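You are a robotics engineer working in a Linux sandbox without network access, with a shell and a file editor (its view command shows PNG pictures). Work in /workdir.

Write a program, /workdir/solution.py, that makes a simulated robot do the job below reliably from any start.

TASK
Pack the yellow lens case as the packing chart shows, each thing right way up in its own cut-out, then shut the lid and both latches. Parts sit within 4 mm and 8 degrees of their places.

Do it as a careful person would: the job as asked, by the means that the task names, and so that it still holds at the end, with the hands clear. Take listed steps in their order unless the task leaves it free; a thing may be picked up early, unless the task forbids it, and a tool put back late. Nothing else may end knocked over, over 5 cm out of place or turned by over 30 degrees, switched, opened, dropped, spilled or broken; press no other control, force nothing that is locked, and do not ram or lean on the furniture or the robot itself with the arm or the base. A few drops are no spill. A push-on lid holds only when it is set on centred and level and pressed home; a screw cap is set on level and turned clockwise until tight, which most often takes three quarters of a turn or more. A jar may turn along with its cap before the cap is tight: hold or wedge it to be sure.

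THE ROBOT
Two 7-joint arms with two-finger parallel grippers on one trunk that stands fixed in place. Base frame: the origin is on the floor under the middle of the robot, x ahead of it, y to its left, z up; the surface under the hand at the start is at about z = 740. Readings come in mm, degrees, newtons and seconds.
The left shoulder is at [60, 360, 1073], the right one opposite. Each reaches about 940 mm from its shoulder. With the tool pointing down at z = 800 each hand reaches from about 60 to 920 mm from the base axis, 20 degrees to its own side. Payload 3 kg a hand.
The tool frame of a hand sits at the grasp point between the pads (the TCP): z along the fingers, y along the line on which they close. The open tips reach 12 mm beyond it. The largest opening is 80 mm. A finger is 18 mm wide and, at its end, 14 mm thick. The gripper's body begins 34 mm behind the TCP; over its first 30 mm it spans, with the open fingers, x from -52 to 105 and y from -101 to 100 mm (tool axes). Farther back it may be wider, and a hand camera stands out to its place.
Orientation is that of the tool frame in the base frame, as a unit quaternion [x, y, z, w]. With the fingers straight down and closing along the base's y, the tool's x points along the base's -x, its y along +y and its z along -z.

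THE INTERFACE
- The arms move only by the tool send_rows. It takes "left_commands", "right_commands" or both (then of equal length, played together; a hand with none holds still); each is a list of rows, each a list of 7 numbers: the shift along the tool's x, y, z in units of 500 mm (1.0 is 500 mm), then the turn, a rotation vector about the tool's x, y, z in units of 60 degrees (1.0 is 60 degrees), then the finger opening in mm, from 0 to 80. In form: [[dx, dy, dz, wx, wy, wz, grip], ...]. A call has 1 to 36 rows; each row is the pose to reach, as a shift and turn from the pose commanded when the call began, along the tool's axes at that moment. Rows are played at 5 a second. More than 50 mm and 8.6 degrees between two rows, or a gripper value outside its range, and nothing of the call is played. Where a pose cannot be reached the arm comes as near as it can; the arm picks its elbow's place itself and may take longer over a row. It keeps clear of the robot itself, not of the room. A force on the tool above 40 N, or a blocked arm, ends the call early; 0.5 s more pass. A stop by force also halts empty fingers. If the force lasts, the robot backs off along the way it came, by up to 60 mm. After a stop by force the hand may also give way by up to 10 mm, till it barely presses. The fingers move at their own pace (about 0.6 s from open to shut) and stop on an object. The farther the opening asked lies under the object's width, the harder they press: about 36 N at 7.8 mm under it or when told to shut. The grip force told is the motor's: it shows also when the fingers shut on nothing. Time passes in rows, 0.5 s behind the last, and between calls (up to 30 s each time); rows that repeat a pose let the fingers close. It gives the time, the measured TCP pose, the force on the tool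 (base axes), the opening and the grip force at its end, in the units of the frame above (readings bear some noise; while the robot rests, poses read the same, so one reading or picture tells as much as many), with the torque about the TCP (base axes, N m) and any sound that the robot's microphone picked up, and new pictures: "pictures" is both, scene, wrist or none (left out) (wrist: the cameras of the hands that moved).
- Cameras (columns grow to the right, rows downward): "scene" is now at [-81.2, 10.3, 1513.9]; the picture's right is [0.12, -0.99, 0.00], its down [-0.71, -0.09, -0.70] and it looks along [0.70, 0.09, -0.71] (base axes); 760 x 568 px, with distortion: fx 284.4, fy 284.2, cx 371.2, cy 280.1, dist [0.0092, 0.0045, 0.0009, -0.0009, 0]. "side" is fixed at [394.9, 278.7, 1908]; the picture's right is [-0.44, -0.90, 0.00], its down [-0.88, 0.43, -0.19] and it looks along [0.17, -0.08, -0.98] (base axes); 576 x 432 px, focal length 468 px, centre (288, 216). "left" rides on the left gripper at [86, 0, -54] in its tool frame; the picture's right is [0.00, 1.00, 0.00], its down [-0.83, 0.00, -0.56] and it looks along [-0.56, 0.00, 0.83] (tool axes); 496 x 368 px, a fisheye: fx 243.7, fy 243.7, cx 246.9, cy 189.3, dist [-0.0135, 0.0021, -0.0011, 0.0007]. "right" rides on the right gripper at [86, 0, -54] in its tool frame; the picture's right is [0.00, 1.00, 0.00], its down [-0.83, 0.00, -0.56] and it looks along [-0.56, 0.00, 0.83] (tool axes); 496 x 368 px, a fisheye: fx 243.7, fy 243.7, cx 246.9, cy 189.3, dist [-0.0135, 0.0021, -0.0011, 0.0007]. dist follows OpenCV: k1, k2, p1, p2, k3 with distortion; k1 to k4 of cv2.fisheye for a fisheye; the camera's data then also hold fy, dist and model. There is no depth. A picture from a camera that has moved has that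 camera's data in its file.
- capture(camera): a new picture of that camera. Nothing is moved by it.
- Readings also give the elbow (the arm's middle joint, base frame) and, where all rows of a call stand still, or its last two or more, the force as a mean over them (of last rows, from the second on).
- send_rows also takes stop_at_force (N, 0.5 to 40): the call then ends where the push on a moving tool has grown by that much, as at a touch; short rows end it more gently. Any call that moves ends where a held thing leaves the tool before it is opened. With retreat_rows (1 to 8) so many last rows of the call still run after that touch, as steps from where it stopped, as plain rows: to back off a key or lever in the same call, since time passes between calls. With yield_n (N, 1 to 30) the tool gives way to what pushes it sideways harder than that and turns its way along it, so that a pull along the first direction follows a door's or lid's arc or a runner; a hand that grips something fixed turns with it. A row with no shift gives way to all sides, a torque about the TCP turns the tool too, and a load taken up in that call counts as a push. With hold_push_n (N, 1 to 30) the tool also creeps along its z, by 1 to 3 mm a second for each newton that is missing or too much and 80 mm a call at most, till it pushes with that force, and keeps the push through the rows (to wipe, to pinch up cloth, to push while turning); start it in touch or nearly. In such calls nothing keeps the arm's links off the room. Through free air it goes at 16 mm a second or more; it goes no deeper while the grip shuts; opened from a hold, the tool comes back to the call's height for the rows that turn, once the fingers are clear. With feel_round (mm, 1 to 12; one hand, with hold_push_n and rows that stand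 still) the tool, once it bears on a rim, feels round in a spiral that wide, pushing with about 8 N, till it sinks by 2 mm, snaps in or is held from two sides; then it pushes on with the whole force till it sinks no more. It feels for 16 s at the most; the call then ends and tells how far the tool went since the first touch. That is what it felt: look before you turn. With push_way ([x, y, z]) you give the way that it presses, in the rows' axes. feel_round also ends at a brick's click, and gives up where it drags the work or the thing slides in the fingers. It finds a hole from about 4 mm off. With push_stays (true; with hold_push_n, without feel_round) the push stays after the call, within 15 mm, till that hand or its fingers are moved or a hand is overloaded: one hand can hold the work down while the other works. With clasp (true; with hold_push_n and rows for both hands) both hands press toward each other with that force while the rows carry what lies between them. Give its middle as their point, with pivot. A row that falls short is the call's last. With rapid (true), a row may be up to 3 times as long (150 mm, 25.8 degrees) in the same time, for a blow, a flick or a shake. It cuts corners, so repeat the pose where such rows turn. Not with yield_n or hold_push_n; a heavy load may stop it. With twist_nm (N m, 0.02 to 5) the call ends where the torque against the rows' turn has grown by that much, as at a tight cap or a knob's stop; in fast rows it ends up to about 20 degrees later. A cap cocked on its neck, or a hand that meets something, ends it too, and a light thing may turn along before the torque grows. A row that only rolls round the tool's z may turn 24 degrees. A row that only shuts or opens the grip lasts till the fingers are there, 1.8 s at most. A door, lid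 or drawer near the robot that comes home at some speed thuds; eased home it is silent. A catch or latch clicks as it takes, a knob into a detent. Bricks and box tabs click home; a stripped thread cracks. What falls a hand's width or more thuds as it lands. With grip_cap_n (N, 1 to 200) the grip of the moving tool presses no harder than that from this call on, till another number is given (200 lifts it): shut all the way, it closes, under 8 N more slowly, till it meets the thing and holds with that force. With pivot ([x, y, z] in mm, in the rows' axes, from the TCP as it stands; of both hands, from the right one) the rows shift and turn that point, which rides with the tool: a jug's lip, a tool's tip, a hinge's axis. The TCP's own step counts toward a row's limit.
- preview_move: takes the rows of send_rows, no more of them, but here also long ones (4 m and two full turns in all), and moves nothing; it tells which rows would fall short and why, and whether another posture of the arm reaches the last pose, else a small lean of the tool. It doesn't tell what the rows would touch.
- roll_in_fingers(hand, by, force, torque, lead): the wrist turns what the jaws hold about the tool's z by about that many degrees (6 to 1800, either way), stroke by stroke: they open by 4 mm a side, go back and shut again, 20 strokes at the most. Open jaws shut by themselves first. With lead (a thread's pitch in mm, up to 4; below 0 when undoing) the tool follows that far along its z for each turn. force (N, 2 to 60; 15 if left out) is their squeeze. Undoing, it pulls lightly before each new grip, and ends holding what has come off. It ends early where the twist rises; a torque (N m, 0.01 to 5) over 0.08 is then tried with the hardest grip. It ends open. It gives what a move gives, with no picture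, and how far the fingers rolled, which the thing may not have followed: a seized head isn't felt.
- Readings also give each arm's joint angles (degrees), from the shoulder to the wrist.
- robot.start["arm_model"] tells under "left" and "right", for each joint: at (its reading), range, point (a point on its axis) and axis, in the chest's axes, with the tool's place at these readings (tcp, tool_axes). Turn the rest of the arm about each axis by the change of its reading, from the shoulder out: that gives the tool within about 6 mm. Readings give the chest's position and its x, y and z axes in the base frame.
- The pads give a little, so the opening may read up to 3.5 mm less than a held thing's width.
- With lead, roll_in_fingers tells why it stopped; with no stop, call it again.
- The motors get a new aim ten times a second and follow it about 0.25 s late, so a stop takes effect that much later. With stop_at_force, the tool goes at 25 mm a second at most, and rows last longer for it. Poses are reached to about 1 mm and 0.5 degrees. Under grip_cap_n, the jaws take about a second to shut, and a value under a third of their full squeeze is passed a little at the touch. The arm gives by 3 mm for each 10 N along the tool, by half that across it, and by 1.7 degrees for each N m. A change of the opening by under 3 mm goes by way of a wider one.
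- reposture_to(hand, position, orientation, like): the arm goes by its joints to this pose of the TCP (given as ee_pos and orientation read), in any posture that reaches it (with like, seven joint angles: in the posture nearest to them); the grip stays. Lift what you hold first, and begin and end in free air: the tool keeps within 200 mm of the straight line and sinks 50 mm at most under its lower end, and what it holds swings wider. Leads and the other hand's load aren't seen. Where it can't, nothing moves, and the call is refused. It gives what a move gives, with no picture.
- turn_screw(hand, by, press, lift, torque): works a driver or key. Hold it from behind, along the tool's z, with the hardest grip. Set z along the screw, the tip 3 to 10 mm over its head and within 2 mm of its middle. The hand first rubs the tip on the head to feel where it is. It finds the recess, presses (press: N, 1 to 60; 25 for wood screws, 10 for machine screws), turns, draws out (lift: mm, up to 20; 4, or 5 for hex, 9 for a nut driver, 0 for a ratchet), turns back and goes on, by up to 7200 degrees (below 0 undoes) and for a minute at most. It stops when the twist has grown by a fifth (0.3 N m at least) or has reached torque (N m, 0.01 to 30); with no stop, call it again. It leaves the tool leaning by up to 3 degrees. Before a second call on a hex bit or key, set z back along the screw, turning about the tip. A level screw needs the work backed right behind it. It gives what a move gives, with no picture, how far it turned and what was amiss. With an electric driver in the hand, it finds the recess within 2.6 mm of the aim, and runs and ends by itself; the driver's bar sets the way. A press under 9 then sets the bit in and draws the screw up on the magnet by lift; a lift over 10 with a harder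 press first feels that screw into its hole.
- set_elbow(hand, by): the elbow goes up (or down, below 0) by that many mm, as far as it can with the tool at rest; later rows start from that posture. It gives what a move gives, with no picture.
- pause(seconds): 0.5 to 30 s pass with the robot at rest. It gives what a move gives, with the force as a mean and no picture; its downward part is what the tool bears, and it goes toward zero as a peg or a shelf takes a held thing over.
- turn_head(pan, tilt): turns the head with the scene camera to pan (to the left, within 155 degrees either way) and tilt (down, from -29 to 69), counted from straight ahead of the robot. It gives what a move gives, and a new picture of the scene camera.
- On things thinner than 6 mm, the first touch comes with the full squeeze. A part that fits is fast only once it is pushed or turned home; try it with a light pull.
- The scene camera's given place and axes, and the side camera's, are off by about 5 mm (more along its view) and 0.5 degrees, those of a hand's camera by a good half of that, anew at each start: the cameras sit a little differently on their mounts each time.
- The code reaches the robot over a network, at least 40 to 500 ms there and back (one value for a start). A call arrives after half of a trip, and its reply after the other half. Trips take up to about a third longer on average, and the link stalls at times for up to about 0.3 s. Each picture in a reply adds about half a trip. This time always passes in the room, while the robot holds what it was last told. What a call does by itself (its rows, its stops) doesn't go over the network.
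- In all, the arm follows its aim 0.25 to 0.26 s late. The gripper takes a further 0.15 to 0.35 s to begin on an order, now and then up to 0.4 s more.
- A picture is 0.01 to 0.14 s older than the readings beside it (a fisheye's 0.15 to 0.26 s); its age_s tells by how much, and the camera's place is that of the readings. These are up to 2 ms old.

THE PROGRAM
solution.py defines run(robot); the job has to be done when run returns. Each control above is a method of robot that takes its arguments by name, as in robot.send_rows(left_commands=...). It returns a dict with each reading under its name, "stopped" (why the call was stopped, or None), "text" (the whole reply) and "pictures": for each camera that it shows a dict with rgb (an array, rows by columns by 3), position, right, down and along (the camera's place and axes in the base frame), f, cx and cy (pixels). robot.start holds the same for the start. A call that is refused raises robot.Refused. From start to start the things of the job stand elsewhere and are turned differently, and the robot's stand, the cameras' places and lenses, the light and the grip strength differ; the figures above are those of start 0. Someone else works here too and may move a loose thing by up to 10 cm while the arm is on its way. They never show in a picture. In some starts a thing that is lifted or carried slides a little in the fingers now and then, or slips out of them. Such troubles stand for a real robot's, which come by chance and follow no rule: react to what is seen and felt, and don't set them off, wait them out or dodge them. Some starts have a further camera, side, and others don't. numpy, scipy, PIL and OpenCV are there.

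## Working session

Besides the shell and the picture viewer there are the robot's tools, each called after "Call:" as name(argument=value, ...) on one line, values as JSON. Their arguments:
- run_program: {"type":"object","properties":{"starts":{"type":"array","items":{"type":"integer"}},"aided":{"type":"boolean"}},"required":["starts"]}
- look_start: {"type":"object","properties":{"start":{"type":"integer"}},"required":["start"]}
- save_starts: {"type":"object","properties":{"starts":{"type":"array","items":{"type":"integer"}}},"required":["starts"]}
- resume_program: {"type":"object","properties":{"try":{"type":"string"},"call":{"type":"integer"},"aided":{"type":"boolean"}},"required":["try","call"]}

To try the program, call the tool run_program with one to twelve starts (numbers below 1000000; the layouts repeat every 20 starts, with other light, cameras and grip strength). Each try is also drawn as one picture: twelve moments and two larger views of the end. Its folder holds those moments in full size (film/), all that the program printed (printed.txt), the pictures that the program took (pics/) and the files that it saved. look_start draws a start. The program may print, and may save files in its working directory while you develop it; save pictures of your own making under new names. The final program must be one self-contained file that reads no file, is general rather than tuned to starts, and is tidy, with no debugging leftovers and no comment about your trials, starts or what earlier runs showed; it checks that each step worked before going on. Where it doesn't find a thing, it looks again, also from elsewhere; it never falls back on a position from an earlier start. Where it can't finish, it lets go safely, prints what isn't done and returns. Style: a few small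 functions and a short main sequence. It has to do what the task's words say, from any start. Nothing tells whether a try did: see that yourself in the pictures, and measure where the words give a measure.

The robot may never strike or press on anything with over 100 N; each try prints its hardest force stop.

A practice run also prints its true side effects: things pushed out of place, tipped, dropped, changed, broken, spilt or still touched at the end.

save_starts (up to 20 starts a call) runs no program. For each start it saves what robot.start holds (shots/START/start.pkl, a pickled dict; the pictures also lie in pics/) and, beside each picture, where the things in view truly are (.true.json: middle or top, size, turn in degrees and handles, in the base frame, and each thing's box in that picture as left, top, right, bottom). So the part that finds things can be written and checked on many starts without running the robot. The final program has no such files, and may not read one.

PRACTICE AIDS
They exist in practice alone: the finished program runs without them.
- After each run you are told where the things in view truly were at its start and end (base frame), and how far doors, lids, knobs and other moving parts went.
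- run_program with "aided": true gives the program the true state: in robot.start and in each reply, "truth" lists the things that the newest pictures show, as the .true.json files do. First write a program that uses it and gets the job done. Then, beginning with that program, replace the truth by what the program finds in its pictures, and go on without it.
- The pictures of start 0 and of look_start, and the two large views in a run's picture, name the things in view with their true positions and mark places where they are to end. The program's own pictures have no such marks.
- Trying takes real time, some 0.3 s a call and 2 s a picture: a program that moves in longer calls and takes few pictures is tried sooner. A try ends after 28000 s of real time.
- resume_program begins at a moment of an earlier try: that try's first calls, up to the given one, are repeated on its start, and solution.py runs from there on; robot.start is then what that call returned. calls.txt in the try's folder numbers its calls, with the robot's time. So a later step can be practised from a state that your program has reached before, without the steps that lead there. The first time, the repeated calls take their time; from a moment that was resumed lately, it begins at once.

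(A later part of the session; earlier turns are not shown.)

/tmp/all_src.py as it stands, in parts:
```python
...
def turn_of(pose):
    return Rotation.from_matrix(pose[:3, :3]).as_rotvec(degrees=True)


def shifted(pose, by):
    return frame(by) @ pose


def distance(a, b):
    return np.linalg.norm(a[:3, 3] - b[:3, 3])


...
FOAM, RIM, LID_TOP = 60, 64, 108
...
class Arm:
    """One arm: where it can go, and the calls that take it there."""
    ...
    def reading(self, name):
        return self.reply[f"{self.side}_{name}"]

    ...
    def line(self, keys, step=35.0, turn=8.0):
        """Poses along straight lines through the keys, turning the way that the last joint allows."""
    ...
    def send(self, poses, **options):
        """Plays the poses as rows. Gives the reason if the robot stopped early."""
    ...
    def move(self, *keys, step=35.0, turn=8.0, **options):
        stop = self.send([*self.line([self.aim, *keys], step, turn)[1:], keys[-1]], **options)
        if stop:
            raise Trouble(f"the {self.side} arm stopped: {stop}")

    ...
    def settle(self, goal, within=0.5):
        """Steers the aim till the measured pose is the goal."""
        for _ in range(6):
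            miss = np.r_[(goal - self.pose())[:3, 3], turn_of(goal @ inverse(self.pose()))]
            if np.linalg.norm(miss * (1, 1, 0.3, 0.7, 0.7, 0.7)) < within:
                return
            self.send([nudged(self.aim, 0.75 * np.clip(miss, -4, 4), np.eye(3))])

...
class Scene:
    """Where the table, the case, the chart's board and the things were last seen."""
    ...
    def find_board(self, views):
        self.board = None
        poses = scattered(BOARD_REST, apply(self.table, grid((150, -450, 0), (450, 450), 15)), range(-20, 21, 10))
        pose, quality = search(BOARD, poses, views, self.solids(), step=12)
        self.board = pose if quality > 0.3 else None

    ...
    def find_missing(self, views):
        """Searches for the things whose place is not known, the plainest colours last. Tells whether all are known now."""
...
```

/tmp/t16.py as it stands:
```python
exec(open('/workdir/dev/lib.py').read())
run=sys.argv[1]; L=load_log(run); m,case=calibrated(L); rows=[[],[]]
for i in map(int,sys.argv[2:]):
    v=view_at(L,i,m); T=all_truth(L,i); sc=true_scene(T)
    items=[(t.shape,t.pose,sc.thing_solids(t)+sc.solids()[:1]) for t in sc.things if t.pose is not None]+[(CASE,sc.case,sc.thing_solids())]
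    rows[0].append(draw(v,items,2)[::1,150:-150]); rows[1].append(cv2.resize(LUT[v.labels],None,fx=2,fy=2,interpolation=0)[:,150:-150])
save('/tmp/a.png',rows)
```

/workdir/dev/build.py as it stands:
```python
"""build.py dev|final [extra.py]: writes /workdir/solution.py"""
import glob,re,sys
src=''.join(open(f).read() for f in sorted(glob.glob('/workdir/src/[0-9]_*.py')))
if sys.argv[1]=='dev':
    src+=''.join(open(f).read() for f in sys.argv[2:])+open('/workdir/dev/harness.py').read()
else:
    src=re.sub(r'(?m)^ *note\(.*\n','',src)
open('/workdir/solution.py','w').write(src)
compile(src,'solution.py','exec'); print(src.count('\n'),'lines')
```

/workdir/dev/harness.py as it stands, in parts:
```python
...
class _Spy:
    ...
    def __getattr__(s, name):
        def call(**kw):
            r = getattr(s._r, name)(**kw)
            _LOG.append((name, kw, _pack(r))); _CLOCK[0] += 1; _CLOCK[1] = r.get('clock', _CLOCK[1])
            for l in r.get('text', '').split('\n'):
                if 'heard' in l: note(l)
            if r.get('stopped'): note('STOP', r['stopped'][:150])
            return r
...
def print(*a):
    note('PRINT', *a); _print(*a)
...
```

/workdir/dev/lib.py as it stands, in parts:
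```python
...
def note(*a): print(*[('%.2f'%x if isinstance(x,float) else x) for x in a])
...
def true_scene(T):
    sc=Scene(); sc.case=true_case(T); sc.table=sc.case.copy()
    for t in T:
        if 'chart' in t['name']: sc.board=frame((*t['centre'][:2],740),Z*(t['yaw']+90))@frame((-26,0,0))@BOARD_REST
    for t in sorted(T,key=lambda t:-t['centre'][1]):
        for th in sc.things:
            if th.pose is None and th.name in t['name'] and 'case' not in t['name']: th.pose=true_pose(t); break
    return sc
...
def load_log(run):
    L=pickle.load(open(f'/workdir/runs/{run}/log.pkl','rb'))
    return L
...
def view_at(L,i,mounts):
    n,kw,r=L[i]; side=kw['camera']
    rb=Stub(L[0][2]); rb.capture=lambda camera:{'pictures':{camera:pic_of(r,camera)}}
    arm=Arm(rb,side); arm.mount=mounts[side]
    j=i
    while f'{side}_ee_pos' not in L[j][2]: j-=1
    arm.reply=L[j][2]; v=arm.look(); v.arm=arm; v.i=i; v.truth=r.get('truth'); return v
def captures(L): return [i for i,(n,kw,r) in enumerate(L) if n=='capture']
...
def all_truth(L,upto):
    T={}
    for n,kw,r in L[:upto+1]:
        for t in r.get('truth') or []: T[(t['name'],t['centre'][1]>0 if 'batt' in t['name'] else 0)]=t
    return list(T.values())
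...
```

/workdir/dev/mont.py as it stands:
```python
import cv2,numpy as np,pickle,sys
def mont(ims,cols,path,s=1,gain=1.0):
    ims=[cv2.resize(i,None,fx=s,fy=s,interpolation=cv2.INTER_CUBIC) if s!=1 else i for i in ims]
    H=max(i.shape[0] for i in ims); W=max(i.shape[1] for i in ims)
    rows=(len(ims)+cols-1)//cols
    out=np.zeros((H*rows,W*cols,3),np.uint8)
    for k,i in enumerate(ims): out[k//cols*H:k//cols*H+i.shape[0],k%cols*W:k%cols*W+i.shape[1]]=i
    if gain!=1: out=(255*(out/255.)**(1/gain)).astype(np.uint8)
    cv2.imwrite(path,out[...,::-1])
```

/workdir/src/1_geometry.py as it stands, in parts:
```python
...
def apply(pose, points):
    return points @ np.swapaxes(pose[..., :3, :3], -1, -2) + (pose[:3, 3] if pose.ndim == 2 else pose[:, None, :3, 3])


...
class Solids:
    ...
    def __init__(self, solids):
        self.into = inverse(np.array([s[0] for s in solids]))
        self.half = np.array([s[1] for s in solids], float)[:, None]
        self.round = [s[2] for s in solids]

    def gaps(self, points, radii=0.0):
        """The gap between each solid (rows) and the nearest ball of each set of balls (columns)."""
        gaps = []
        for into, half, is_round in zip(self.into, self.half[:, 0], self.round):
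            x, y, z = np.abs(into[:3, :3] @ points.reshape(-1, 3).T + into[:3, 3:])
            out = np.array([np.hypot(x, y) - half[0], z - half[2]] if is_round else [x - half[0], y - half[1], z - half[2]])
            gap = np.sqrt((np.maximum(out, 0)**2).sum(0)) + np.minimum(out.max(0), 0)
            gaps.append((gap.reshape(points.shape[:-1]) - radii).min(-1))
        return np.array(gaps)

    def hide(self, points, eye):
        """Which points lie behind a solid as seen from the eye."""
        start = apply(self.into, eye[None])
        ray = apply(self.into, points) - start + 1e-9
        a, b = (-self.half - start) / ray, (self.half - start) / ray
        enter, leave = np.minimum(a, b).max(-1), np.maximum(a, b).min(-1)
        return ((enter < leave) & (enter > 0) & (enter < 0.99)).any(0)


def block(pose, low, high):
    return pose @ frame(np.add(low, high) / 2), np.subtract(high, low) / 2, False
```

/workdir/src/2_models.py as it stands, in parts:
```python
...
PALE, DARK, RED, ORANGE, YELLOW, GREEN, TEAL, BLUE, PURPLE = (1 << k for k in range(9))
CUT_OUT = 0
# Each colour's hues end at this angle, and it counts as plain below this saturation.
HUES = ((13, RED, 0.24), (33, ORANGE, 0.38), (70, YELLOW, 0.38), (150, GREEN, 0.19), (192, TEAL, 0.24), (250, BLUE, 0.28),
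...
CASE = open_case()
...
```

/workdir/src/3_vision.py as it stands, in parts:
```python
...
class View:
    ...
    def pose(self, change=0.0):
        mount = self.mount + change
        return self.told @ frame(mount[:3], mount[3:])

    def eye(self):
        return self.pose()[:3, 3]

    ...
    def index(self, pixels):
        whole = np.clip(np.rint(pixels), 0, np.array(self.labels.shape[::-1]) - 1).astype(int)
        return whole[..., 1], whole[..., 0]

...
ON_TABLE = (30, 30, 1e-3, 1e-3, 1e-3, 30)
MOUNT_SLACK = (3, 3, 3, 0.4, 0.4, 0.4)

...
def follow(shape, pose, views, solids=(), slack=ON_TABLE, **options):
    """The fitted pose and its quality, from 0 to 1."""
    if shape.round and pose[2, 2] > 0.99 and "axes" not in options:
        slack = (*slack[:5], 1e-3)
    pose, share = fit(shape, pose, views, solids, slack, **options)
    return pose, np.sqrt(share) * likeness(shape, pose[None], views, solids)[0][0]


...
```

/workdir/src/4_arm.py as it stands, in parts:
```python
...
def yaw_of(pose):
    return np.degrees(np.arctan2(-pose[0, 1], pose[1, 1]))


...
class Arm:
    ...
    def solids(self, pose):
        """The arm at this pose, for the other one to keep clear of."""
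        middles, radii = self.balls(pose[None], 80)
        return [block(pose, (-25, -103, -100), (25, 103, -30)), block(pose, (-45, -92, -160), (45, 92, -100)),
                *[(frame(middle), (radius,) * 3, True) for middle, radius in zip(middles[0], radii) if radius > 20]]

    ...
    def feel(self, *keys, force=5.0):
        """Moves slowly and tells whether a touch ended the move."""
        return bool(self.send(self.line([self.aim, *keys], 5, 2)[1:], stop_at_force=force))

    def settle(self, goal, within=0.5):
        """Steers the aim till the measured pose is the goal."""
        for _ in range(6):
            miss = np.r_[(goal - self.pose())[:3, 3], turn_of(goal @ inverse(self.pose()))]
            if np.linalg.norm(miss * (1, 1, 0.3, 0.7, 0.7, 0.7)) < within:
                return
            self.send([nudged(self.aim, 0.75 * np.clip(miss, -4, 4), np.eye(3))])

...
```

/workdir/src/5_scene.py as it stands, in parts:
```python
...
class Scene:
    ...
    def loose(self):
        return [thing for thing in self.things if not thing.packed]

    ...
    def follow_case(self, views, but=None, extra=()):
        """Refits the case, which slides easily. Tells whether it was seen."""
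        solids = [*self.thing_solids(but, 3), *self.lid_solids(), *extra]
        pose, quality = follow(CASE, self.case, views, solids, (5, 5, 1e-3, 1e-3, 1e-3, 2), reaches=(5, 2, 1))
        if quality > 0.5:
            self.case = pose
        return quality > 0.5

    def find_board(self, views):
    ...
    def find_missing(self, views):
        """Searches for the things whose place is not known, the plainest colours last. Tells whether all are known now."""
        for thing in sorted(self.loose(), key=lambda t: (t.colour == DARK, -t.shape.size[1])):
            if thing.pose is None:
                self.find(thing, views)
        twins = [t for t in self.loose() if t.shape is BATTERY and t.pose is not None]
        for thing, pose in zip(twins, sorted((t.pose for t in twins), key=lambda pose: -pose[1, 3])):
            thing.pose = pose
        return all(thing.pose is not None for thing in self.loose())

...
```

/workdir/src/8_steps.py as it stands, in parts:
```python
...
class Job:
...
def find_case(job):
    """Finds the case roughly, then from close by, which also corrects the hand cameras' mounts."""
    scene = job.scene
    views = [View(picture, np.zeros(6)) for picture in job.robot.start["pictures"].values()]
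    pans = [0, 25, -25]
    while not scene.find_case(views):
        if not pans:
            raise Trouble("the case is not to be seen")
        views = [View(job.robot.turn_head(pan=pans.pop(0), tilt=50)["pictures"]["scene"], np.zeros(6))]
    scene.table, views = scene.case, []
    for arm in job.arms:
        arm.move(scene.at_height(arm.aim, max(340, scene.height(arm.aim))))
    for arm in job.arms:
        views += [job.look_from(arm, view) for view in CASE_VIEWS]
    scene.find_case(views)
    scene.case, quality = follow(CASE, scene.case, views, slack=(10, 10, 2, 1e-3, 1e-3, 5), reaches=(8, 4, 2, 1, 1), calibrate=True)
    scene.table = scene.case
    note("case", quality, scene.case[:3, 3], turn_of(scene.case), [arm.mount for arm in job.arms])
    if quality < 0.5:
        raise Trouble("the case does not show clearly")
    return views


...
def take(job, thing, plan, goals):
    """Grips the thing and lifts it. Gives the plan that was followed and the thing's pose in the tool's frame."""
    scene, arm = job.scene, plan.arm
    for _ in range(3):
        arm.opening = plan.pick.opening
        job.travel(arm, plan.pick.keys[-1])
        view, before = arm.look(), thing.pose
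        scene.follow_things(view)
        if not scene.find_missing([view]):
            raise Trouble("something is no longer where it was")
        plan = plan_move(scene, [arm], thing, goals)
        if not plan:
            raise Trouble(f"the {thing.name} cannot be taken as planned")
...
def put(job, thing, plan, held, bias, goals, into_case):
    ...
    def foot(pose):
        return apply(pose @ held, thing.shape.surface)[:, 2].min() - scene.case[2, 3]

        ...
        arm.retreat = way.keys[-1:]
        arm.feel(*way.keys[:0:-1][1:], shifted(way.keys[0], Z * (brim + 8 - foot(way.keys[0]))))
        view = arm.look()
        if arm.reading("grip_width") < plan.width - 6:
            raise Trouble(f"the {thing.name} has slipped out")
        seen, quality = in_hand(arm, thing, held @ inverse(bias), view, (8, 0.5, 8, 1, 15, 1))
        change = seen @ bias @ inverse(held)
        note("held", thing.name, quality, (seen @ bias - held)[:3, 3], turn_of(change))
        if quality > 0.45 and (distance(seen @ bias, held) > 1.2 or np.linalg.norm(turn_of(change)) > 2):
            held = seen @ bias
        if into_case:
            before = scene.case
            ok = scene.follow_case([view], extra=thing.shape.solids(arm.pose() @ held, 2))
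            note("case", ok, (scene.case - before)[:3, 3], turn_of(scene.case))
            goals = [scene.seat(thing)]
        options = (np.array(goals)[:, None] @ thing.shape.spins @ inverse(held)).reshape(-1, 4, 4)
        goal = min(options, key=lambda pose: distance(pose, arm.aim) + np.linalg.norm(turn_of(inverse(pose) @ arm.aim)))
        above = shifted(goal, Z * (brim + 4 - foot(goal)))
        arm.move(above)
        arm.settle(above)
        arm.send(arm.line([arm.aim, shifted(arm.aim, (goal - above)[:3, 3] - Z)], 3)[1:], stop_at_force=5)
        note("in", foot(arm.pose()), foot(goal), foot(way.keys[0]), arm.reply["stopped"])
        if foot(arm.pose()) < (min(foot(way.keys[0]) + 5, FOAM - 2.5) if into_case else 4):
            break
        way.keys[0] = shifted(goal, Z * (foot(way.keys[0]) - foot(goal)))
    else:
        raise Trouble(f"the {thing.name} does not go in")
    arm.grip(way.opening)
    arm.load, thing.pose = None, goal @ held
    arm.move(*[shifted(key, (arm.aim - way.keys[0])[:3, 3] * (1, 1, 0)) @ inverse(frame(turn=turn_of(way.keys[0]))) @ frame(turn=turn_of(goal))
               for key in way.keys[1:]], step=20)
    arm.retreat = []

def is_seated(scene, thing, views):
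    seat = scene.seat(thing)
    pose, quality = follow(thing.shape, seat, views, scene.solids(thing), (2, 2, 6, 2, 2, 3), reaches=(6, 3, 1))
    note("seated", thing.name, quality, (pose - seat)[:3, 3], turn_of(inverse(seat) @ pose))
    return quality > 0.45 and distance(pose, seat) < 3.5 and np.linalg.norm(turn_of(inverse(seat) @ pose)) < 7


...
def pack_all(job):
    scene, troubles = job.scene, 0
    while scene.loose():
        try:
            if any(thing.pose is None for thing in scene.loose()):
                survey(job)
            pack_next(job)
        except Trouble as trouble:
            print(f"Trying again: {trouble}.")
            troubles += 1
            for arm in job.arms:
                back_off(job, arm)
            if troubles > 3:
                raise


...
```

View /tmp/a.png

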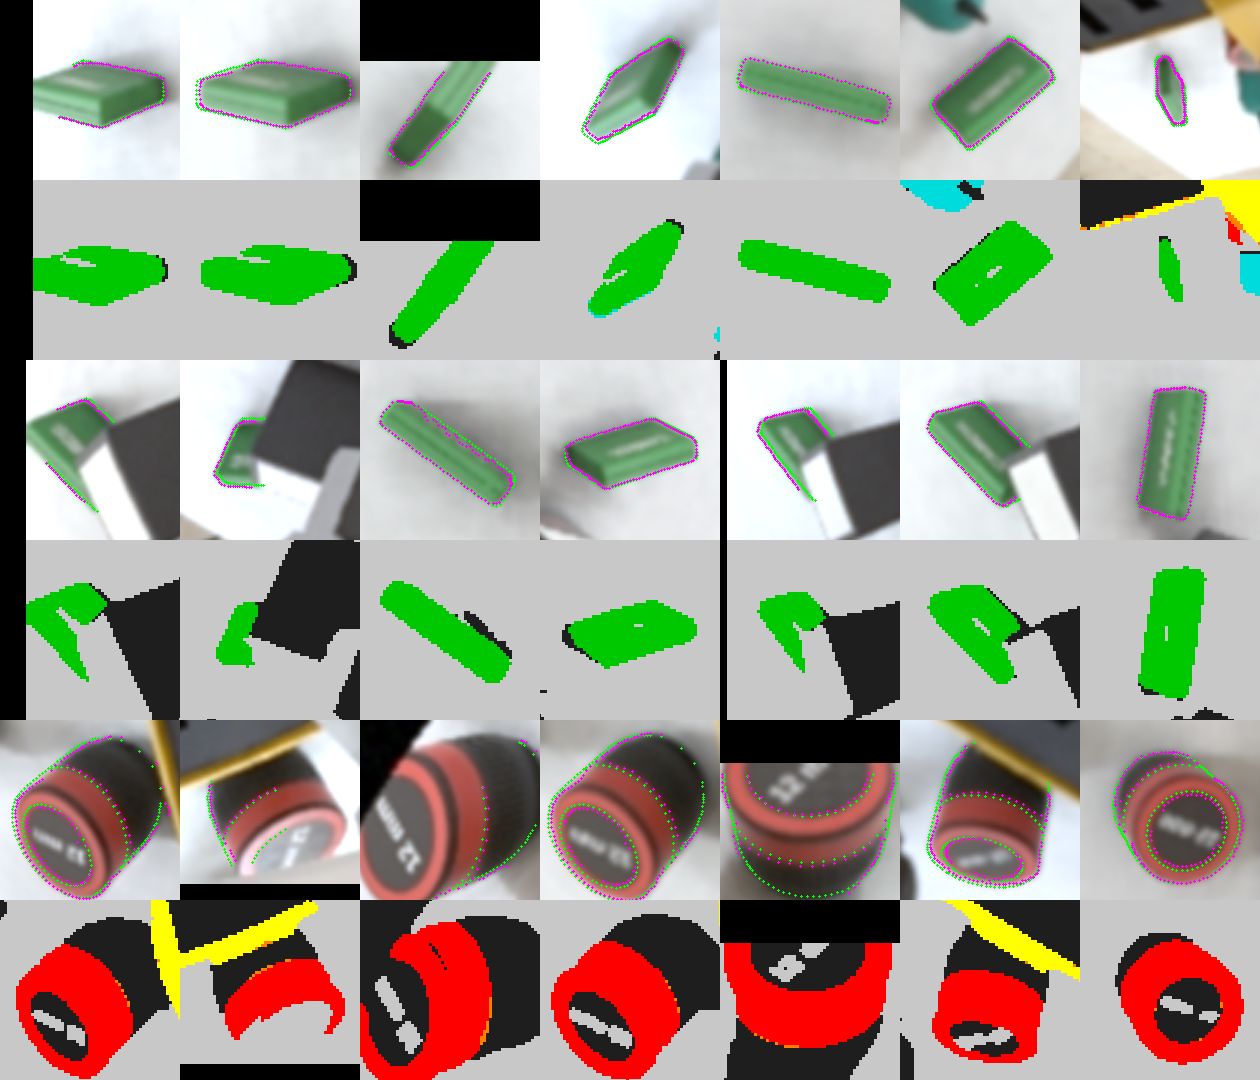

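```bash
cd /workdir; cp /tmp/a.png /tmp/b.png; python3 /tmp/t16.py 009_start26 113 157; python3 - <<'E'
exec(open('/workdir/dev/lib.py').read())
L=load_log('009_start26')
for i in (80,88,90,97,99,103,106,120,128,130,136,139):
    r=L[i][2]; print(i,[(t['name'][:8],t['centre'],t.get('yaw'),t.get('tilt')) for t in r.get('truth') or [] if t['name'] in('air blower','yellow lens case','fisheye lens')])
print(L[88][2]['text']); print(L[128][2]['text'])
E
```

```text
80 [('fisheye ', [431.0, 239.0, 765.0], 82.0, 0), ('air blow', [607.0, -58.0, 850.0], -170.0, 1), ('yellow l', [557.0, 48.0, 772.0], -90.0, 0)]
88 [('fisheye ', [431.0, 239.0, 765.0], 82.0, 0), ('air blow', [610.0, -56.0, 829.0], -170.0, 0), ('yellow l', [557.0, 48.0, 772.0], -90.0, 0)]
90 [('fisheye ', [431.0, 239.0, 765.0], 82.0, 0), ('air blow', [610.0, -57.0, 851.0], -170.0, 0), ('yellow l', [557.0, 48.0, 772.0], -90.0, 0)]
97 [('fisheye ', [431.0, 239.0, 765.0], 82.0, 0), ('air blow', [610.0, -56.0, 829.0], -171.0, 1), ('yellow l', [557.0, 48.0, 772.0], -90.0, 0)]
99 [('fisheye ', [431.0, 239.0, 765.0], 82.0, 0), ('air blow', [610.0, -57.0, 850.0], -170.0, 1), ('yellow l', [557.0, 48.0, 772.0], -90.0, 0)]
103 [('fisheye ', [431.0, 239.0, 765.0], 82.0, 0), ('air blow', [609.0, -58.0, 799.0], -170.0, 1), ('yellow l', [557.0, 48.0, 772.0], -90.0, 0)]
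106 [('fisheye ', [431.0, 239.0, 765.0], 82.0, 0), ('air blow', [609.0, -58.0, 793.0], -170.0, 0), ('yellow l', [557.0, 48.0, 772.0], -90.0, 0)]
120 [('fisheye ', [607.0, -1.0, 834.0], -111.0, 0), ('air blow', [609.0, -58.0, 793.0], -170.0, 0), ('yellow l', [557.0, 48.0, 772.0], -90.0, 0)]
128 [('fisheye ', [610.0, -1.0, 813.0], -111.0, 1), ('air blow', [609.0, -58.0, 793.0], -170.0, 0), ('yellow l', [557.0, 48.0, 772.0], -90.0, 0)]
130 [('fisheye ', [610.0, -3.0, 834.0], -111.0, 1), ('air blow', [609.0, -58.0, 793.0], -170.0, 0), ('yellow l', [557.0, 48.0, 772.0], -90.0, 0)]
136 [('fisheye ', [608.0, 1.0, 801.0], -111.0, 1), ('air blow', [609.0, -58.0, 793.0], -170.0, 0), ('yellow l', [557.0, 48.0, 772.0], -90.0, 0)]
139 [('fisheye ', [608.0, 1.0, 801.0], -111.0, 0), ('air blow', [609.0, -58.0, 793.0], -170.0, 0), ('yellow l', [557.0, 48.0, 772.0], -90.0, 0)]
clock: 187.3
left_ee_pos: [419.8, 468.3, 1072.3]
left_orientation: [-0.001, 1.0, 0.001, 0.0]
left_ft_force: [0.3, 0.3, 0.2]
left_moment: [-0.04, 0.04, 0.0]
left_grip_width: 80.3
left_grip_force: 0.0
left_joint angles: [-15.9, -30.6, -0.8, 148.7, -0.5, 61.9, -16.3]
left_elbow: [-28.3, 334.2, 1385.3]
right_ee_pos: [610.7, -56.2, 846.1]
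right_orientation: [-0.259, 0.966, 0.002, 0.006]
right_ft_force: [0.2, 0.2, 0.1]
right_moment: [0.03, -0.02, 0.01]
right_grip_width: 37.2
right_grip_force: 25.5
right_joint angles: [27.8, 31.2, 1.1, 110.2, -0.8, 37.9, -0.6]
right_elbow: [265.8, -250.4, 1302.6]
right joints allow a turn about the tool's z of: [150.0, -240.0]
chest position: [0.1, 0.1, 1073.0]
chest axes: [[1.0, 0.0, 0.0], [0.0, 1.0, 0.0], [0.0, 0.0, 1.0]]
head pan, tilt: [0.6, 49.2]
stopped in row 8 (right hand): the force on the tool changed by as much as was asked; the commanded pose now lies on the row's line, as far along as the tool got
clock: 245.0
left_ee_pos: [610.8, -1.8, 836.0]
left_orientation: [0.132, 0.987, -0.01, 0.094]
left_ft_force: [0.5, 0.7, -0.7]
left_moment: [0.03, 0.03, -0.01]
left_grip_width: 44.1
left_grip_force: 27.2
left_joint angles: [34.3, 34.1, -0.8, 110.2, -7.4, 25.7, 24.7]
left_elbow: [262.3, 222.6, 1289.9]
right_ee_pos: [420.4, -371.2, 1071.8]
right_orientation: [-0.002, 1.0, 0.0, 0.0]
right_ft_force: [-0.7, -0.3, 0.4]
right_moment: [-0.01, -0.02, -0.02]
right_grip_width: 47.8
right_grip_force: 0.1
right_joint angles: [-1.9, -33.6, 0.1, 151.0, 0.1, 62.7, -2.1]
right_elbow: [-43.9, -357.1, 1380.8]
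left joints allow a turn about the tool's z of: [260.0, -130.0]
chest position: [0.1, 0.1, 1073.0]
chest axes: [[1.0, 0.0, 0.0], [0.0, 1.0, 0.0], [0.0, 0.0, 1.0]]
head pan, tilt: [0.6, 49.2]
stopped in row 7 (left hand): the force on the tool changed by as much as was asked; the commanded pose now lies on the row's line, as far along as the tool got
```

```bash
cd /workdir; sed -n 84,92p runs/009_start26/calls.txt | cut -c1-150; cat > dev/x2.py <<'E'

def mk(robot, side):
    robot.start.setdefault('arm_model', {'left': {'point': [[60., 360., 0.]]}, 'right': {'point': [[60., -360., 0.]]}})
    robot.start.setdefault('chest position', [0, 0, 1073.]); robot.start.setdefault('chest axes', np.eye(3).tolist())
    return Arm(robot, side)
def tr(arm, *names):
    return [(t['centre'], t.get('tilt')) for t in arm.reply.get('truth') or [] if t['name'] in names]
def run(robot):
    arm = mk(robot, 'right'); arm.opening = 0
    top = arm.pose(); top[:2, 3] = (609, -57)
    def rep(tag): note(tag, arm.pose()[:3, 3], arm.reading('ft_force'), tr(arm, 'air blower', 'yellow lens case'), arm.reply['text'].split('\n')[-1][:200])
    for mode in ('yield', 'feel'):
        for off in ((2, 0, 0), (0, 3.5, 0), (-5, 0, 0)):
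            p = shifted(top, off); arm.move(p); arm.settle(p, 0.8); rep(f'-- {mode} {off}')
            if mode == 'yield':
                arm.send(arm.line([arm.aim, shifted(arm.aim, -42 * Z)], 3)[1:], stop_at_force=10, yield_n=1.5); rep('down')
            else:
                arm.send(arm.line([arm.aim, shifted(arm.aim, -42 * Z)], 3)[1:], stop_at_force=4); rep('down')
                arm.send([arm.aim] * 2, hold_push_n=6, feel_round=4, push_way=list(map(float, -arm.aim[2, :3]))); rep('feel')
            arm.aim = arm.pose(); up = arm.aim.copy(); up[2, 3] = top[2, 3]; arm.move(up, step=10)
E
python3 dev/build.py dev dev/x2.py
```

```text
84 182.9 s send_rows
85 183.7 s send_rows
86 184.5 s send_rows
87 185.2 s send_rows
88 187.3 s send_rows
89 188.9 s send_rows
90 189.0 s capture
91 190.0 s send_rows
92 190.8 s send_rows
1306 lines
```

Call:
resume_program(try="009_start26", call=87, aided=true)

```text
start 26: the program ran to its end; ended at 233 s after 22 calls; force stops 0; side effects: air blower is still touched; picture: runs/010_start26/film.png
truly, at the start (base frame, mm): wide lens middle [642.0, -220.0, 770.0], turned -17.0 degrees; portrait lens middle [574.0, 366.0, 778.0], turned -156.0 degrees; fisheye lens middle [431.0, 239.0, 765.0], turned 82.0 degrees; air blower middle [619.0, -355.0, 783.0], turned 177.0 degrees; flash unit middle [509.0, -234.0, 777.0], turned 20.0 degrees; orange battery middle [686.0, -435.0, 767.0], turned -97.0 degrees; orange battery middle [738.0, 465.0, 767.0], turned 119.0 degrees; filter wallet middle [617.0, 291.0, 769.0], turned 136.0 degrees; card holder middle [497.0, -315.0, 763.0], turned 53.0 degrees; lens brush middle [531.0, 262.0, 751.0], turned -56.0 degrees; lens case lid middle [713.0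, 48.0, 898.0], turned to 100.0 degrees (shut 0.0, open 100.0); left lens case latch middle [431.0, 133.0, 776.0], turned to 70.0 degrees (shut 0.0, open 70.0); yellow lens case middle [557.0, 48.0, 772.0], turned -90.0 degrees; right lens case latch middle [431.0, -37.0, 776.0], turned to 70.0 degrees (shut 0.0, open 70.0)
truly, at the end (base frame, mm): wide lens middle [642.0, -220.0, 770.0], turned -17.0 degrees; portrait lens middle [574.0, 366.0, 778.0], turned -156.0 degrees; fisheye lens middle [431.0, 239.0, 765.0], turned 82.0 degrees; air blower middle [607.0, -56.0, 846.0], turned -171.0 degrees; flash unit middle [509.0, -234.0, 777.0], turned 20.0 degrees; orange battery middle [686.0, -435.0, 767.0], turned -97.0 degrees; orange battery middle [738.0, 465.0, 767.0], turned 119.0 degrees; filter wallet middle [617.0, 291.0, 769.0], turned 136.0 degrees; card holder middle [497.0, -315.0, 763.0], turned 53.0 degrees; lens brush middle [531.0, 262.0, 751.0], turned -56.0 degrees; yellow lens case middle [557.0, 48.0, 772.0], turned -90.0 degrees; lens case lid middle [713.0, 48.0, 898.0], turned to 100.0 degrees (shut 0.0, open 100.0); right lens case latch middle [431.0, -37.0, 776.0], turned to 70.0 degrees (shut 0.0, open 70.0); left lens case latch middle [431.0, 133.0, 776.0], turned to 70.0 degrees (shut 0.0, open 70.0)
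truly, parts that move: lens case lid turns from 0 (shut) to 100 (open) degrees: 100 at the start, 100 to 100 on the way, 100 at the end; left lens case latch turns from 0 (shut) to 70 (open) degrees: 70 at the start, 70 to 70 on the way, 70 at the end; right lens case latch turns from 0 (shut) to 70 (open) degrees: 70 at the start, 70 to 70 on the way, 70 at the end
```

```bash
cd /workdir; grep -v STOP runs/010_start26/notes.txt | cut -c1-330
```

```text
#1 186s -- yield (2, 0, 0) [611.6 -56.9 863.5] [-0.1, -0.5, -0.7] [([611.0, -57.0, 846.0], 0), ([557.0, 48.0, 772.0], 0)] head pan, tilt: [0.6, 49.2]
#2 188s down [610.9 -56.7 844.3] [-0.4, 0.0, 0.6] [([610.0, -57.0, 827.0], 1), ([557.0, 48.0, 772.0], 0)] stopped in row 9 (right hand): the force on the tool changed by as much as was asked; the commanded pose now lies on the row's line, as far along as the tool got
#4 191s -- yield (0, 3.5, 0) [608.3 -53.2 863.7] [0.0, -1.1, -0.7] [([608.0, -53.0, 846.0], 1), ([557.0, 48.0, 772.0], 0)] head pan, tilt: [0.6, 49.2]
#5 194s down [609.4 -55.5 821.2] [-0.4, -0.8, 0.4] [([609.0, -56.0, 804.0], 1), ([557.0, 48.0, 772.0], 0)] head pan, tilt: [0.6, 49.2]
#8 198s -- yield (-5, 0, 0) [604.  -56.9 864. ] [-0.1, 0.4, -1.0] [([603.0, -57.0, 847.0], 1), ([557.0, 48.0, 772.0], 0)] head pan, tilt: [0.6, 49.2]
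#9 201s down [607.7 -56.7 821.3] [0.7, -0.7, 0.3] [([607.0, -57.0, 804.0], 3), ([557.0, 48.0, 772.0], 0)] head pan, tilt: [0.6, 49.2]
#11 204s -- feel (2, 0, 0) [610.8 -57.3 863.7] [-1.1, -0.7, -0.8] [([611.0, -57.0, 847.0], 3), ([557.0, 48.0, 772.0], 0)] head pan, tilt: [0.6, 49.2]
#12 206s down [610.6 -56.3 848.5] [-0.2, -1.0, -0.9] [([610.0, -56.0, 831.0], 2), ([557.0, 48.0, 772.0], 0)] stopped in row 7 (right hand): the force on the tool changed by as much as was asked; the commanded pose now lies on the row's line, as far along as the tool got
#13 211s feel [609.7 -56.8 816.1] [0.2, -0.6, 1.2] [([609.0, -57.0, 799.0], 2), ([557.0, 48.0, 772.0], 0)] stopped in row 2 (right hand): it sank and bears again, or is held from two sides; the commanded pose is now the measured one
#15 214s -- feel (0, 3.5, 0) [609.4 -53.9 863.2] [0.3, 0.1, -0.5] [([609.0, -54.0, 846.0], 2), ([557.0, 48.0, 772.0], 0)] head pan, tilt: [0.6, 49.2]
#16 216s down [609.6 -54.7 847. ] [-1.1, -0.6, 0.4] [([609.0, -55.0, 830.0], 2), ([557.0, 48.0, 772.0], 0)] stopped in row 7 (right hand): the force on the tool changed by as much as was asked; the commanded pose now lies on the row's line, as far along as the tool got
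#17 221s feel [608.7 -56.1 815.9] [-0.2, -0.2, 1.0] [([609.0, -56.0, 799.0], 2), ([557.0, 48.0, 772.0], 0)] stopped in row 2 (right hand): it sank and bears again, or is held from two sides; the commanded pose is now the measured one
#19 223s -- feel (-5, 0, 0) [603.4 -56.8 862.2] [0.5, -0.7, -0.7] [([603.0, -57.0, 845.0], 2), ([557.0, 48.0, 772.0], 0)] head pan, tilt: [0.6, 49.2]
#20 225s down [604.6 -56.6 852.2] [0.4, 0.3, 0.3] [([605.0, -57.0, 835.0], 2), ([557.0, 48.0, 772.0], 0)] stopped in row 6 (right hand): the force on the tool changed by as much as was asked; the commanded pose now lies on the row's line, as far along as the tool got
#21 231s feel [608.1 -56.8 815.8] [0.2, 0.2, 1.1] [([608.0, -57.0, 799.0], 3), ([557.0, 48.0, 772.0], 0)] stopped in row 2 (right hand): it sank and bears again, or is held from two sides; the commanded pose is now the measured one
#22 233s cpu 0.09
```

```bash
cd /workdir; python3 /tmp/t16.py 009_start26 113 157; cp /tmp/a.png /tmp/b.png
```

```text
(no output)
```

View /tmp/b.png

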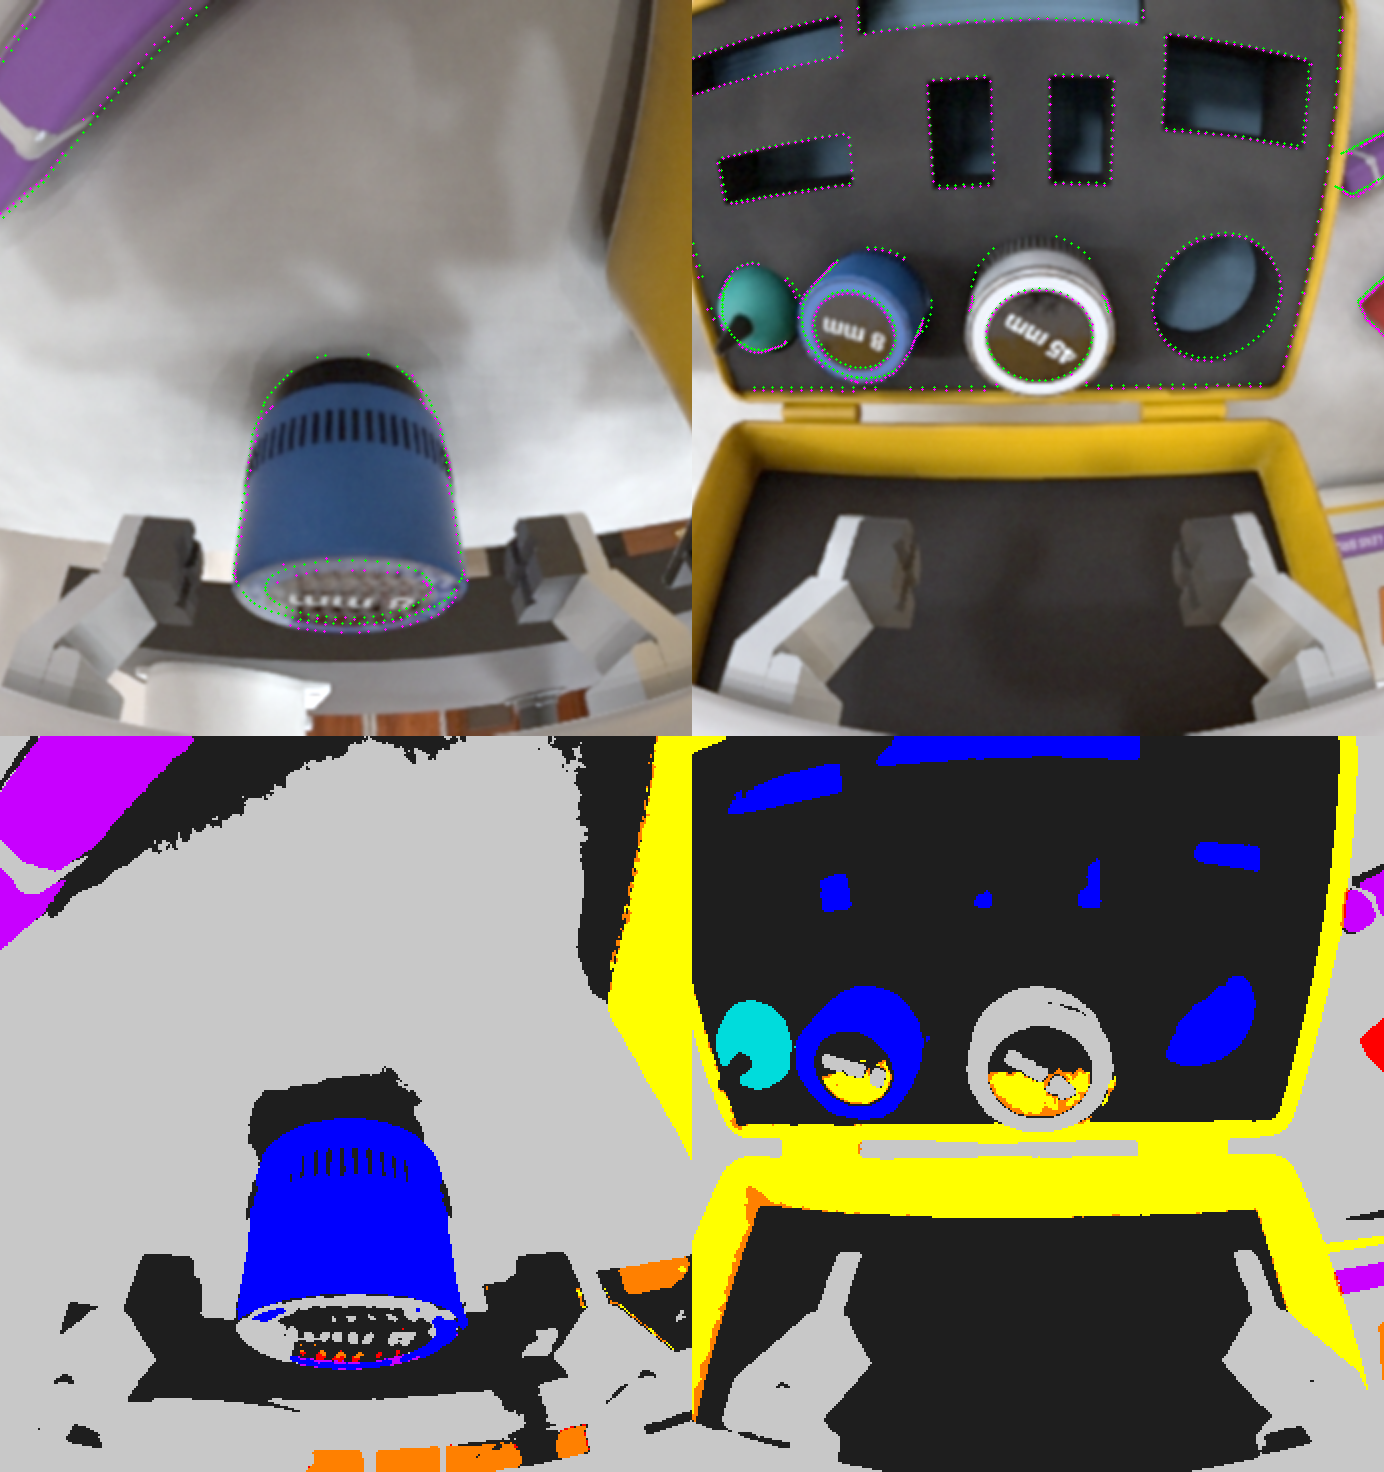

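```bash
cd /workdir; python3 - <<'E'
p='src/2_models.py'; s=open(p).read()
s=s.replace("CUT_OUT = 0\n","CUT_OUT, GLOSSY = 0, DARK | YELLOW | ORANGE\n")
for h in (60,76,50): s=s.replace(f"[(0, {h}, DARK)",f"[(0, {h}, GLOSSY)")
open(p,'w').write(s)
p='src/3_vision.py'; s=open(p).read()
s=s.replace("MOUNT_SLACK = (3, 3, 3,","MOUNT_SLACK = (3, 3, 5,")
open(p,'w').write(s)
E
cat > /tmp/t17.py <<'E'
exec(open('/workdir/dev/lib.py').read())
import cProfile,pstats
def go(run,zs):
    L=load_log(run); m={'left':np.zeros(6),'right':np.zeros(6)}
    C=captures(L)[:10]; vs=[view_at(L,i,m) for i in C]; T=all_truth(L,66); ts=true_scene(T)
    sc=Scene(); sc.case,q=follow(CASE,ts.case,vs[:6],slack=(10,10,zs,1e-3,1e-3,5),reaches=(8,4,2,1,1),calibrate=True); sc.table=sc.case
    print(run,zs,q,(sc.case-ts.case)[:3,3],m)
    t=time.time(); sc.find_board(vs); print('board',time.time()-t); t=time.time(); sc.find_missing(vs); print('things',time.time()-t)
    print([(a.name[:5],None if a.pose is None else (a.pose-b.pose)[:2,3]) for a,b in zip(sc.things,ts.things)])
def note(*a):
    if a[0]=='find': print(a[1][:5],'%.2f'%a[3],end=' | ')
for run in ('009_start21','009_start26'):
    go(run,2)
go('009_start21',0.2)
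cProfile.run("go('009_start26',0.2)",'/tmp/prof'); pstats.Stats('/tmp/prof').sort_stats('tottime').print_stats(8)
E
python3 /tmp/t17.py | cut -c1-420 | grep -v '^$'
```

```text
009_start21 2 0.9331472463976003 [ 0.85  0.31 -1.17] {'left': array([-1.81,  2.05,  8.44,  0.28,  0.44, -0.19]), 'right': array([ 0.42,  0.22,  5.49, -0.2 , -0.35, -0.22])}
board 10.454918622970581
wide  0.67 | fishe 0.69 | air b 0.74 | batte 0.95 | batte 0.87 | filte 0.94 | lens  0.73 | card  0.85 | portr 0.73 | flash 0.75 | things 128.55571341514587
[('air b', array([0.79, 0.59])), ('fishe', array([-0.49,  0.63])), ('portr', array([-0.8 , -0.36])), ('wide ', array([0.53, 1.17])), ('lens ', array([-0.58, -0.3 ])), ('card ', array([0.06, 0.27])), ('filte', array([-0.45, -0.04])), ('batte', array([-0.12, -0.17])), ('batte', array([0.78, 0.33])), ('flash', array([0.19, 1.18]))]
009_start26 2 0.9178693266138317 [ 0.2  -0.21  1.31] {'left': array([-1.62,  1.42,  4.16, -0.13, -0.06,  0.1 ]), 'right': array([-0.03,  0.96, -0.52, -0.16, -0.08, -0.08])}
board 8.621557712554932
wide  0.74 | fishe 0.71 | air b 0.82 | batte 0.92 | batte 0.88 | filte 0.91 | lens  0.65 | card  0.36 | portr 0.71 | flash 0.76 | things 116.11602902412415
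[('air b', array([-0.23, -0.64])), ('fishe', array([ 0.64, -0.81])), ('portr', array([ 0.08, -1.51])), ('wide ', array([-0.46, -1.29])), ('lens ', array([ 0.63, -1.55])), ('card ', None), ('filte', array([-0.18, -0.21])), ('batte', array([ 0.1 , -1.58])), ('batte', array([-0.93, -1.77])), ('flash', array([-0.88, -0.36]))]
009_start21 0.2 0.9335907431978759 [ 0.75  0.29 -0.27] {'left': array([-1.95,  2.24,  7.7 ,  0.25,  0.46, -0.21]), 'right': array([ 0.55,  0.34,  4.78, -0.26, -0.38, -0.2 ])}
board 7.0741026401519775
wide  0.68 | fishe 0.68 | air b 0.75 | batte 0.95 | batte 0.87 | filte 0.94 | lens  0.75 | card  0.86 | portr 0.73 | flash 0.75 | things 133.370911359787
[('air b', array([0.95, 0.63])), ('fishe', array([-0.62,  0.3 ])), ('portr', array([-0.85, -0.34])), ('wide ', array([0.59, 1.14])), ('lens ', array([-0.56, -0.58])), ('card ', array([0.09, 0.41])), ('filte', array([-0.58, -0.28])), ('batte', array([-0.12, -0.04])), ('batte', array([0.78, 0.58])), ('flash', array([0.4 , 1.19]))]
009_start26 0.2 0.9217015987692994 [ 0.28 -0.33  0.11] {'left': array([-1.83,  1.18,  5.09, -0.02, -0.03,  0.09]), 'right': array([-0.33,  0.65,  0.47, -0.13, -0.03, -0.19])}
board 10.874438047409058
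wide  0.73 | fishe 0.73 | air b 0.81 | batte 0.91 | batte 0.87 | filte 0.90 | lens  0.68 | card  0.36 | portr 0.74 | flash 0.75 | things 157.64578080177307
[('air b', array([ 0.12, -0.57])), ('fishe', array([ 0.14, -0.87])), ('portr', array([ 0.02, -1.29])), ('wide ', array([-0.39, -1.09])), ('lens ', array([ 0.12, -1.36])), ('card ', None), ('filte', array([-0.73, -0.24])), ('batte', array([-0.36, -1.52])), ('batte', array([-0.45, -1.71])), ('flash', array([-0.45, -0.89]))]
Tue Dec 22 13:44:28 2026    /tmp/prof
         2144085 function calls (2144052 primitive calls) in 168.986 seconds
   Ordered by: internal time
   List reduced from 330 to 8 due to restriction <8>
   ncalls  tottime  percall  cumtime  percall filename:lineno(function)
    63898   89.957    0.001   89.957    0.001 {method 'reduce' of 'numpy.ufunc' objects}
     3746   33.537    0.009  147.491    0.039 /tmp/all_src.py:87(hide)
    42227   32.034    0.001   32.108    0.001 /tmp/all_src.py:31(apply)
    17466    3.369    0.000    4.965    0.000 /tmp/all_src.py:324(pixels)
     3746    2.340    0.001  157.453    0.042 /tmp/all_src.py:335(shows)
      198    1.445    0.007  162.854    0.822 /tmp/all_src.py:363(likeness)
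```

```bash
cd /workdir; python3 - <<'E'
p='src/1_geometry.py'; s=open(p).read()
a=s.index("        start = apply(self.into, eye[None])"); b=s.index("def block(")
s=s[:a]+'''        rays = (points - eye).T
        ways, hidden = rays / np.sqrt((rays**2).sum(0)), np.zeros(len(points), bool)
        for into, half in zip(self.into, self.half):
            start = apply(into, eye)
            cone = start @ start - half @ half
            near = np.flatnonzero(-start @ into[:3, :3] @ ways > (np.sqrt(cone) if cone > 0 else -np.inf))
            if len(near):
                ray = into[:3, :3] @ rays[:, near] + 1e-9
                a, b = (-half - start)[:, None] / ray, (half - start)[:, None] / ray
                enter, leave = np.minimum(a, b).max(0), np.maximum(a, b).min(0)
                hidden[near] |= (enter < leave) & (enter > 0) & (enter < 0.99)
        return hidden


'''+s[b:]
s=s.replace("float)[:, None]\n        self.round","float)\n        self.round").replace("self.half[:, 0], self.round","self.half, self.round")
open(p,'w').write(s)
p='src/5_scene.py'; s=open(p).read()
s=s.replace('''        for thing in sorted(self.loose(), key=lambda t: (t.colour == DARK, -t.shape.size[1])):
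''','''        for thing in 2 * sorted(self.loose(), key=lambda t: (t.colour == DARK, -t.shape.size[1])):
''')
s=s.replace("the plainest colours last. Tells","twice as they hide one another. Tells")
open(p,'w').write(s)
E
sed -i '/^for run in/,+1d' /tmp/t17.py; python3 /tmp/t17.py | cut -c1-420 | grep -v '^$'
```

```text
009_start21 0.2 0.9335907431978759 [ 0.75  0.29 -0.27] {'left': array([-1.95,  2.24,  7.7 ,  0.25,  0.46, -0.21]), 'right': array([ 0.55,  0.34,  4.78, -0.26, -0.38, -0.2 ])}
board 2.800523042678833
wide  0.68 | fishe 0.68 | air b 0.75 | batte 0.95 | batte 0.87 | filte 0.94 | lens  0.75 | card  0.86 | portr 0.73 | flash 0.75 | things 21.53186058998108
[('air b', array([0.95, 0.63])), ('fishe', array([-0.62,  0.3 ])), ('portr', array([-0.85, -0.34])), ('wide ', array([0.59, 1.14])), ('lens ', array([-0.56, -0.58])), ('card ', array([0.09, 0.41])), ('filte', array([-0.58, -0.28])), ('batte', array([-0.12, -0.04])), ('batte', array([0.78, 0.58])), ('flash', array([0.4 , 1.19]))]
009_start26 0.2 0.9217015987692994 [ 0.28 -0.33  0.11] {'left': array([-1.83,  1.18,  5.09, -0.02, -0.03,  0.09]), 'right': array([-0.33,  0.65,  0.47, -0.13, -0.03, -0.19])}
board 2.7258152961730957
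wide  0.73 | fishe 0.73 | air b 0.81 | batte 0.91 | batte 0.87 | filte 0.90 | lens  0.68 | card  0.36 | portr 0.74 | flash 0.75 | card  0.81 | things 25.77283549308777
[('air b', array([ 0.12, -0.57])), ('fishe', array([ 0.14, -0.87])), ('portr', array([ 0.02, -1.29])), ('wide ', array([-0.39, -1.09])), ('lens ', array([ 0.12, -1.36])), ('card ', array([ 0.37, -1.16])), ('filte', array([-0.73, -0.24])), ('batte', array([-0.36, -1.52])), ('batte', array([-0.45, -1.71])), ('flash', array([-0.45, -0.89]))]
Tue Dec 22 13:45:36 2026    /tmp/prof
         3694053 function calls (3694018 primitive calls) in 28.856 seconds
   Ordered by: internal time
   List reduced from 337 to 8 due to restriction <8>
   ncalls  tottime  percall  cumtime  percall filename:lineno(function)
    89404    8.108    0.000    8.108    0.000 {method 'reduce' of 'numpy.ufunc' objects}
     4086    6.311    0.002    8.531    0.002 /tmp/all_src.py:87(hide)
    19086    3.338    0.000    4.928    0.000 /tmp/all_src.py:331(pixels)
     4086    2.003    0.000   17.936    0.004 /tmp/all_src.py:342(shows)
   107763    1.393    0.000    1.551    0.000 /tmp/all_src.py:31(apply)
      215    1.187    0.006   24.088    0.112 /tmp/all_src.py:370(likeness)
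```

```bash
cd /workdir; python3 - <<'E'
p='src/8_steps.py'; s=open(p).read()
s=s.replace("slack=(10, 10, 2, 1e-3, 1e-3, 5), reaches=(8, 4, 2, 1, 1)","slack=(10, 10, 0.2, 1e-3, 1e-3, 5), reaches=(8, 4, 2, 1, 1)")
s=s.replace("(distance(seen @ bias, held) > 1.2 or np.linalg.norm(turn_of(change)) > 2)","(distance(seen @ bias, held) > 2.5 or np.linalg.norm(turn_of(change)) > 2.5)")
s=s.replace('''        arm.send(arm.line([arm.aim, shifted(arm.aim, (goal - above)[:3, 3] - Z)], 3)[1:], stop_at_force=5)
        note("in", foot(arm.pose()), foot(goal), foot(way.keys[0]), arm.reply["stopped"])
        if foot(arm.pose()) < (min(foot(way.keys[0]) + 5, FOAM - 2.5) if into_case else 4):
            break
''','''        arm.feel(shifted(arm.aim, (goal - above)[:3, 3] - Z), force=4)
        enough = min(foot(way.keys[0]) + 3, FOAM - 2) if into_case else 4
        note("in", foot(arm.pose()), foot(goal), enough, bool(arm.reply["stopped"]))
        if into_case and foot(arm.pose()) > enough:
            arm.send([arm.aim] * 2, hold_push_n=6, feel_round=4, push_way=(-arm.aim[2, :3]).tolist())
            note("felt", foot(arm.pose()), (arm.pose() - goal)[:2, 3], arm.reply["text"].split("\\n")[-1][:150])
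        if foot(arm.pose()) < enough:
            break
''')
s=s.replace("return quality > 0.45 and distance(pose, seat)","return quality > 0.35 and distance(pose, seat)")
open(p,'w').write(s)
p='src/4_arm.py'; s=open(p).read()
s=s.replace("def settle(self, goal, within=0.5):","def settle(self, goal, within=0.8):").replace("for _ in range(6):\n            miss","for _ in range(3):\n            miss")
s=s.replace("self.line([self.aim, *keys], 5, 2)[1:], stop_at_force","self.line([self.aim, *keys], 4, 2)[1:], stop_at_force")
open(p,'w').write(s)
p='src/5_scene.py'; s=open(p).read()
s=s.replace('''        if quality > 0.5:
            self.case = pose
        return quality > 0.5
''','''        note("case", quality, (pose - self.case)[:3, 3], turn_of(pose))
        if quality > 0.5 and (distance(pose, self.case) > 1.5 or abs(yaw_of(pose) - yaw_of(self.case)) > 0.7):
            self.case = pose
        return quality > 0.5
''')
s=s.replace("        if quality > 0.5:\n            thing.pose = pose","        if quality > 0.45:\n            thing.pose = pose")
open(p,'w').write(s)
p='src/8_steps.py'; s=open(p).read()
s=s.replace('''            before = scene.case
            ok = scene.follow_case([view], extra=thing.shape.solids(arm.pose() @ held, 2))
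            note("case", ok, (scene.case - before)[:3, 3], turn_of(scene.case))
''','''            scene.follow_case([view], extra=thing.shape.solids(arm.pose() @ held, 2))
''')
s=s.replace("troubles > 3","troubles > 1")
open(p,'w').write(s)
p='dev/harness.py'; s=open(p).read()
s=s.replace("if r.get('stopped'): note('STOP', r['stopped'][:150])","if r.get('stopped') and 'as much as was asked' not in r['stopped'] and 'it sank and' not in r['stopped']: note('STOP', r['stopped'][:200])")
open(p,'w').write(s)
E
python3 dev/build.py dev
```

```text
1296 lines
```

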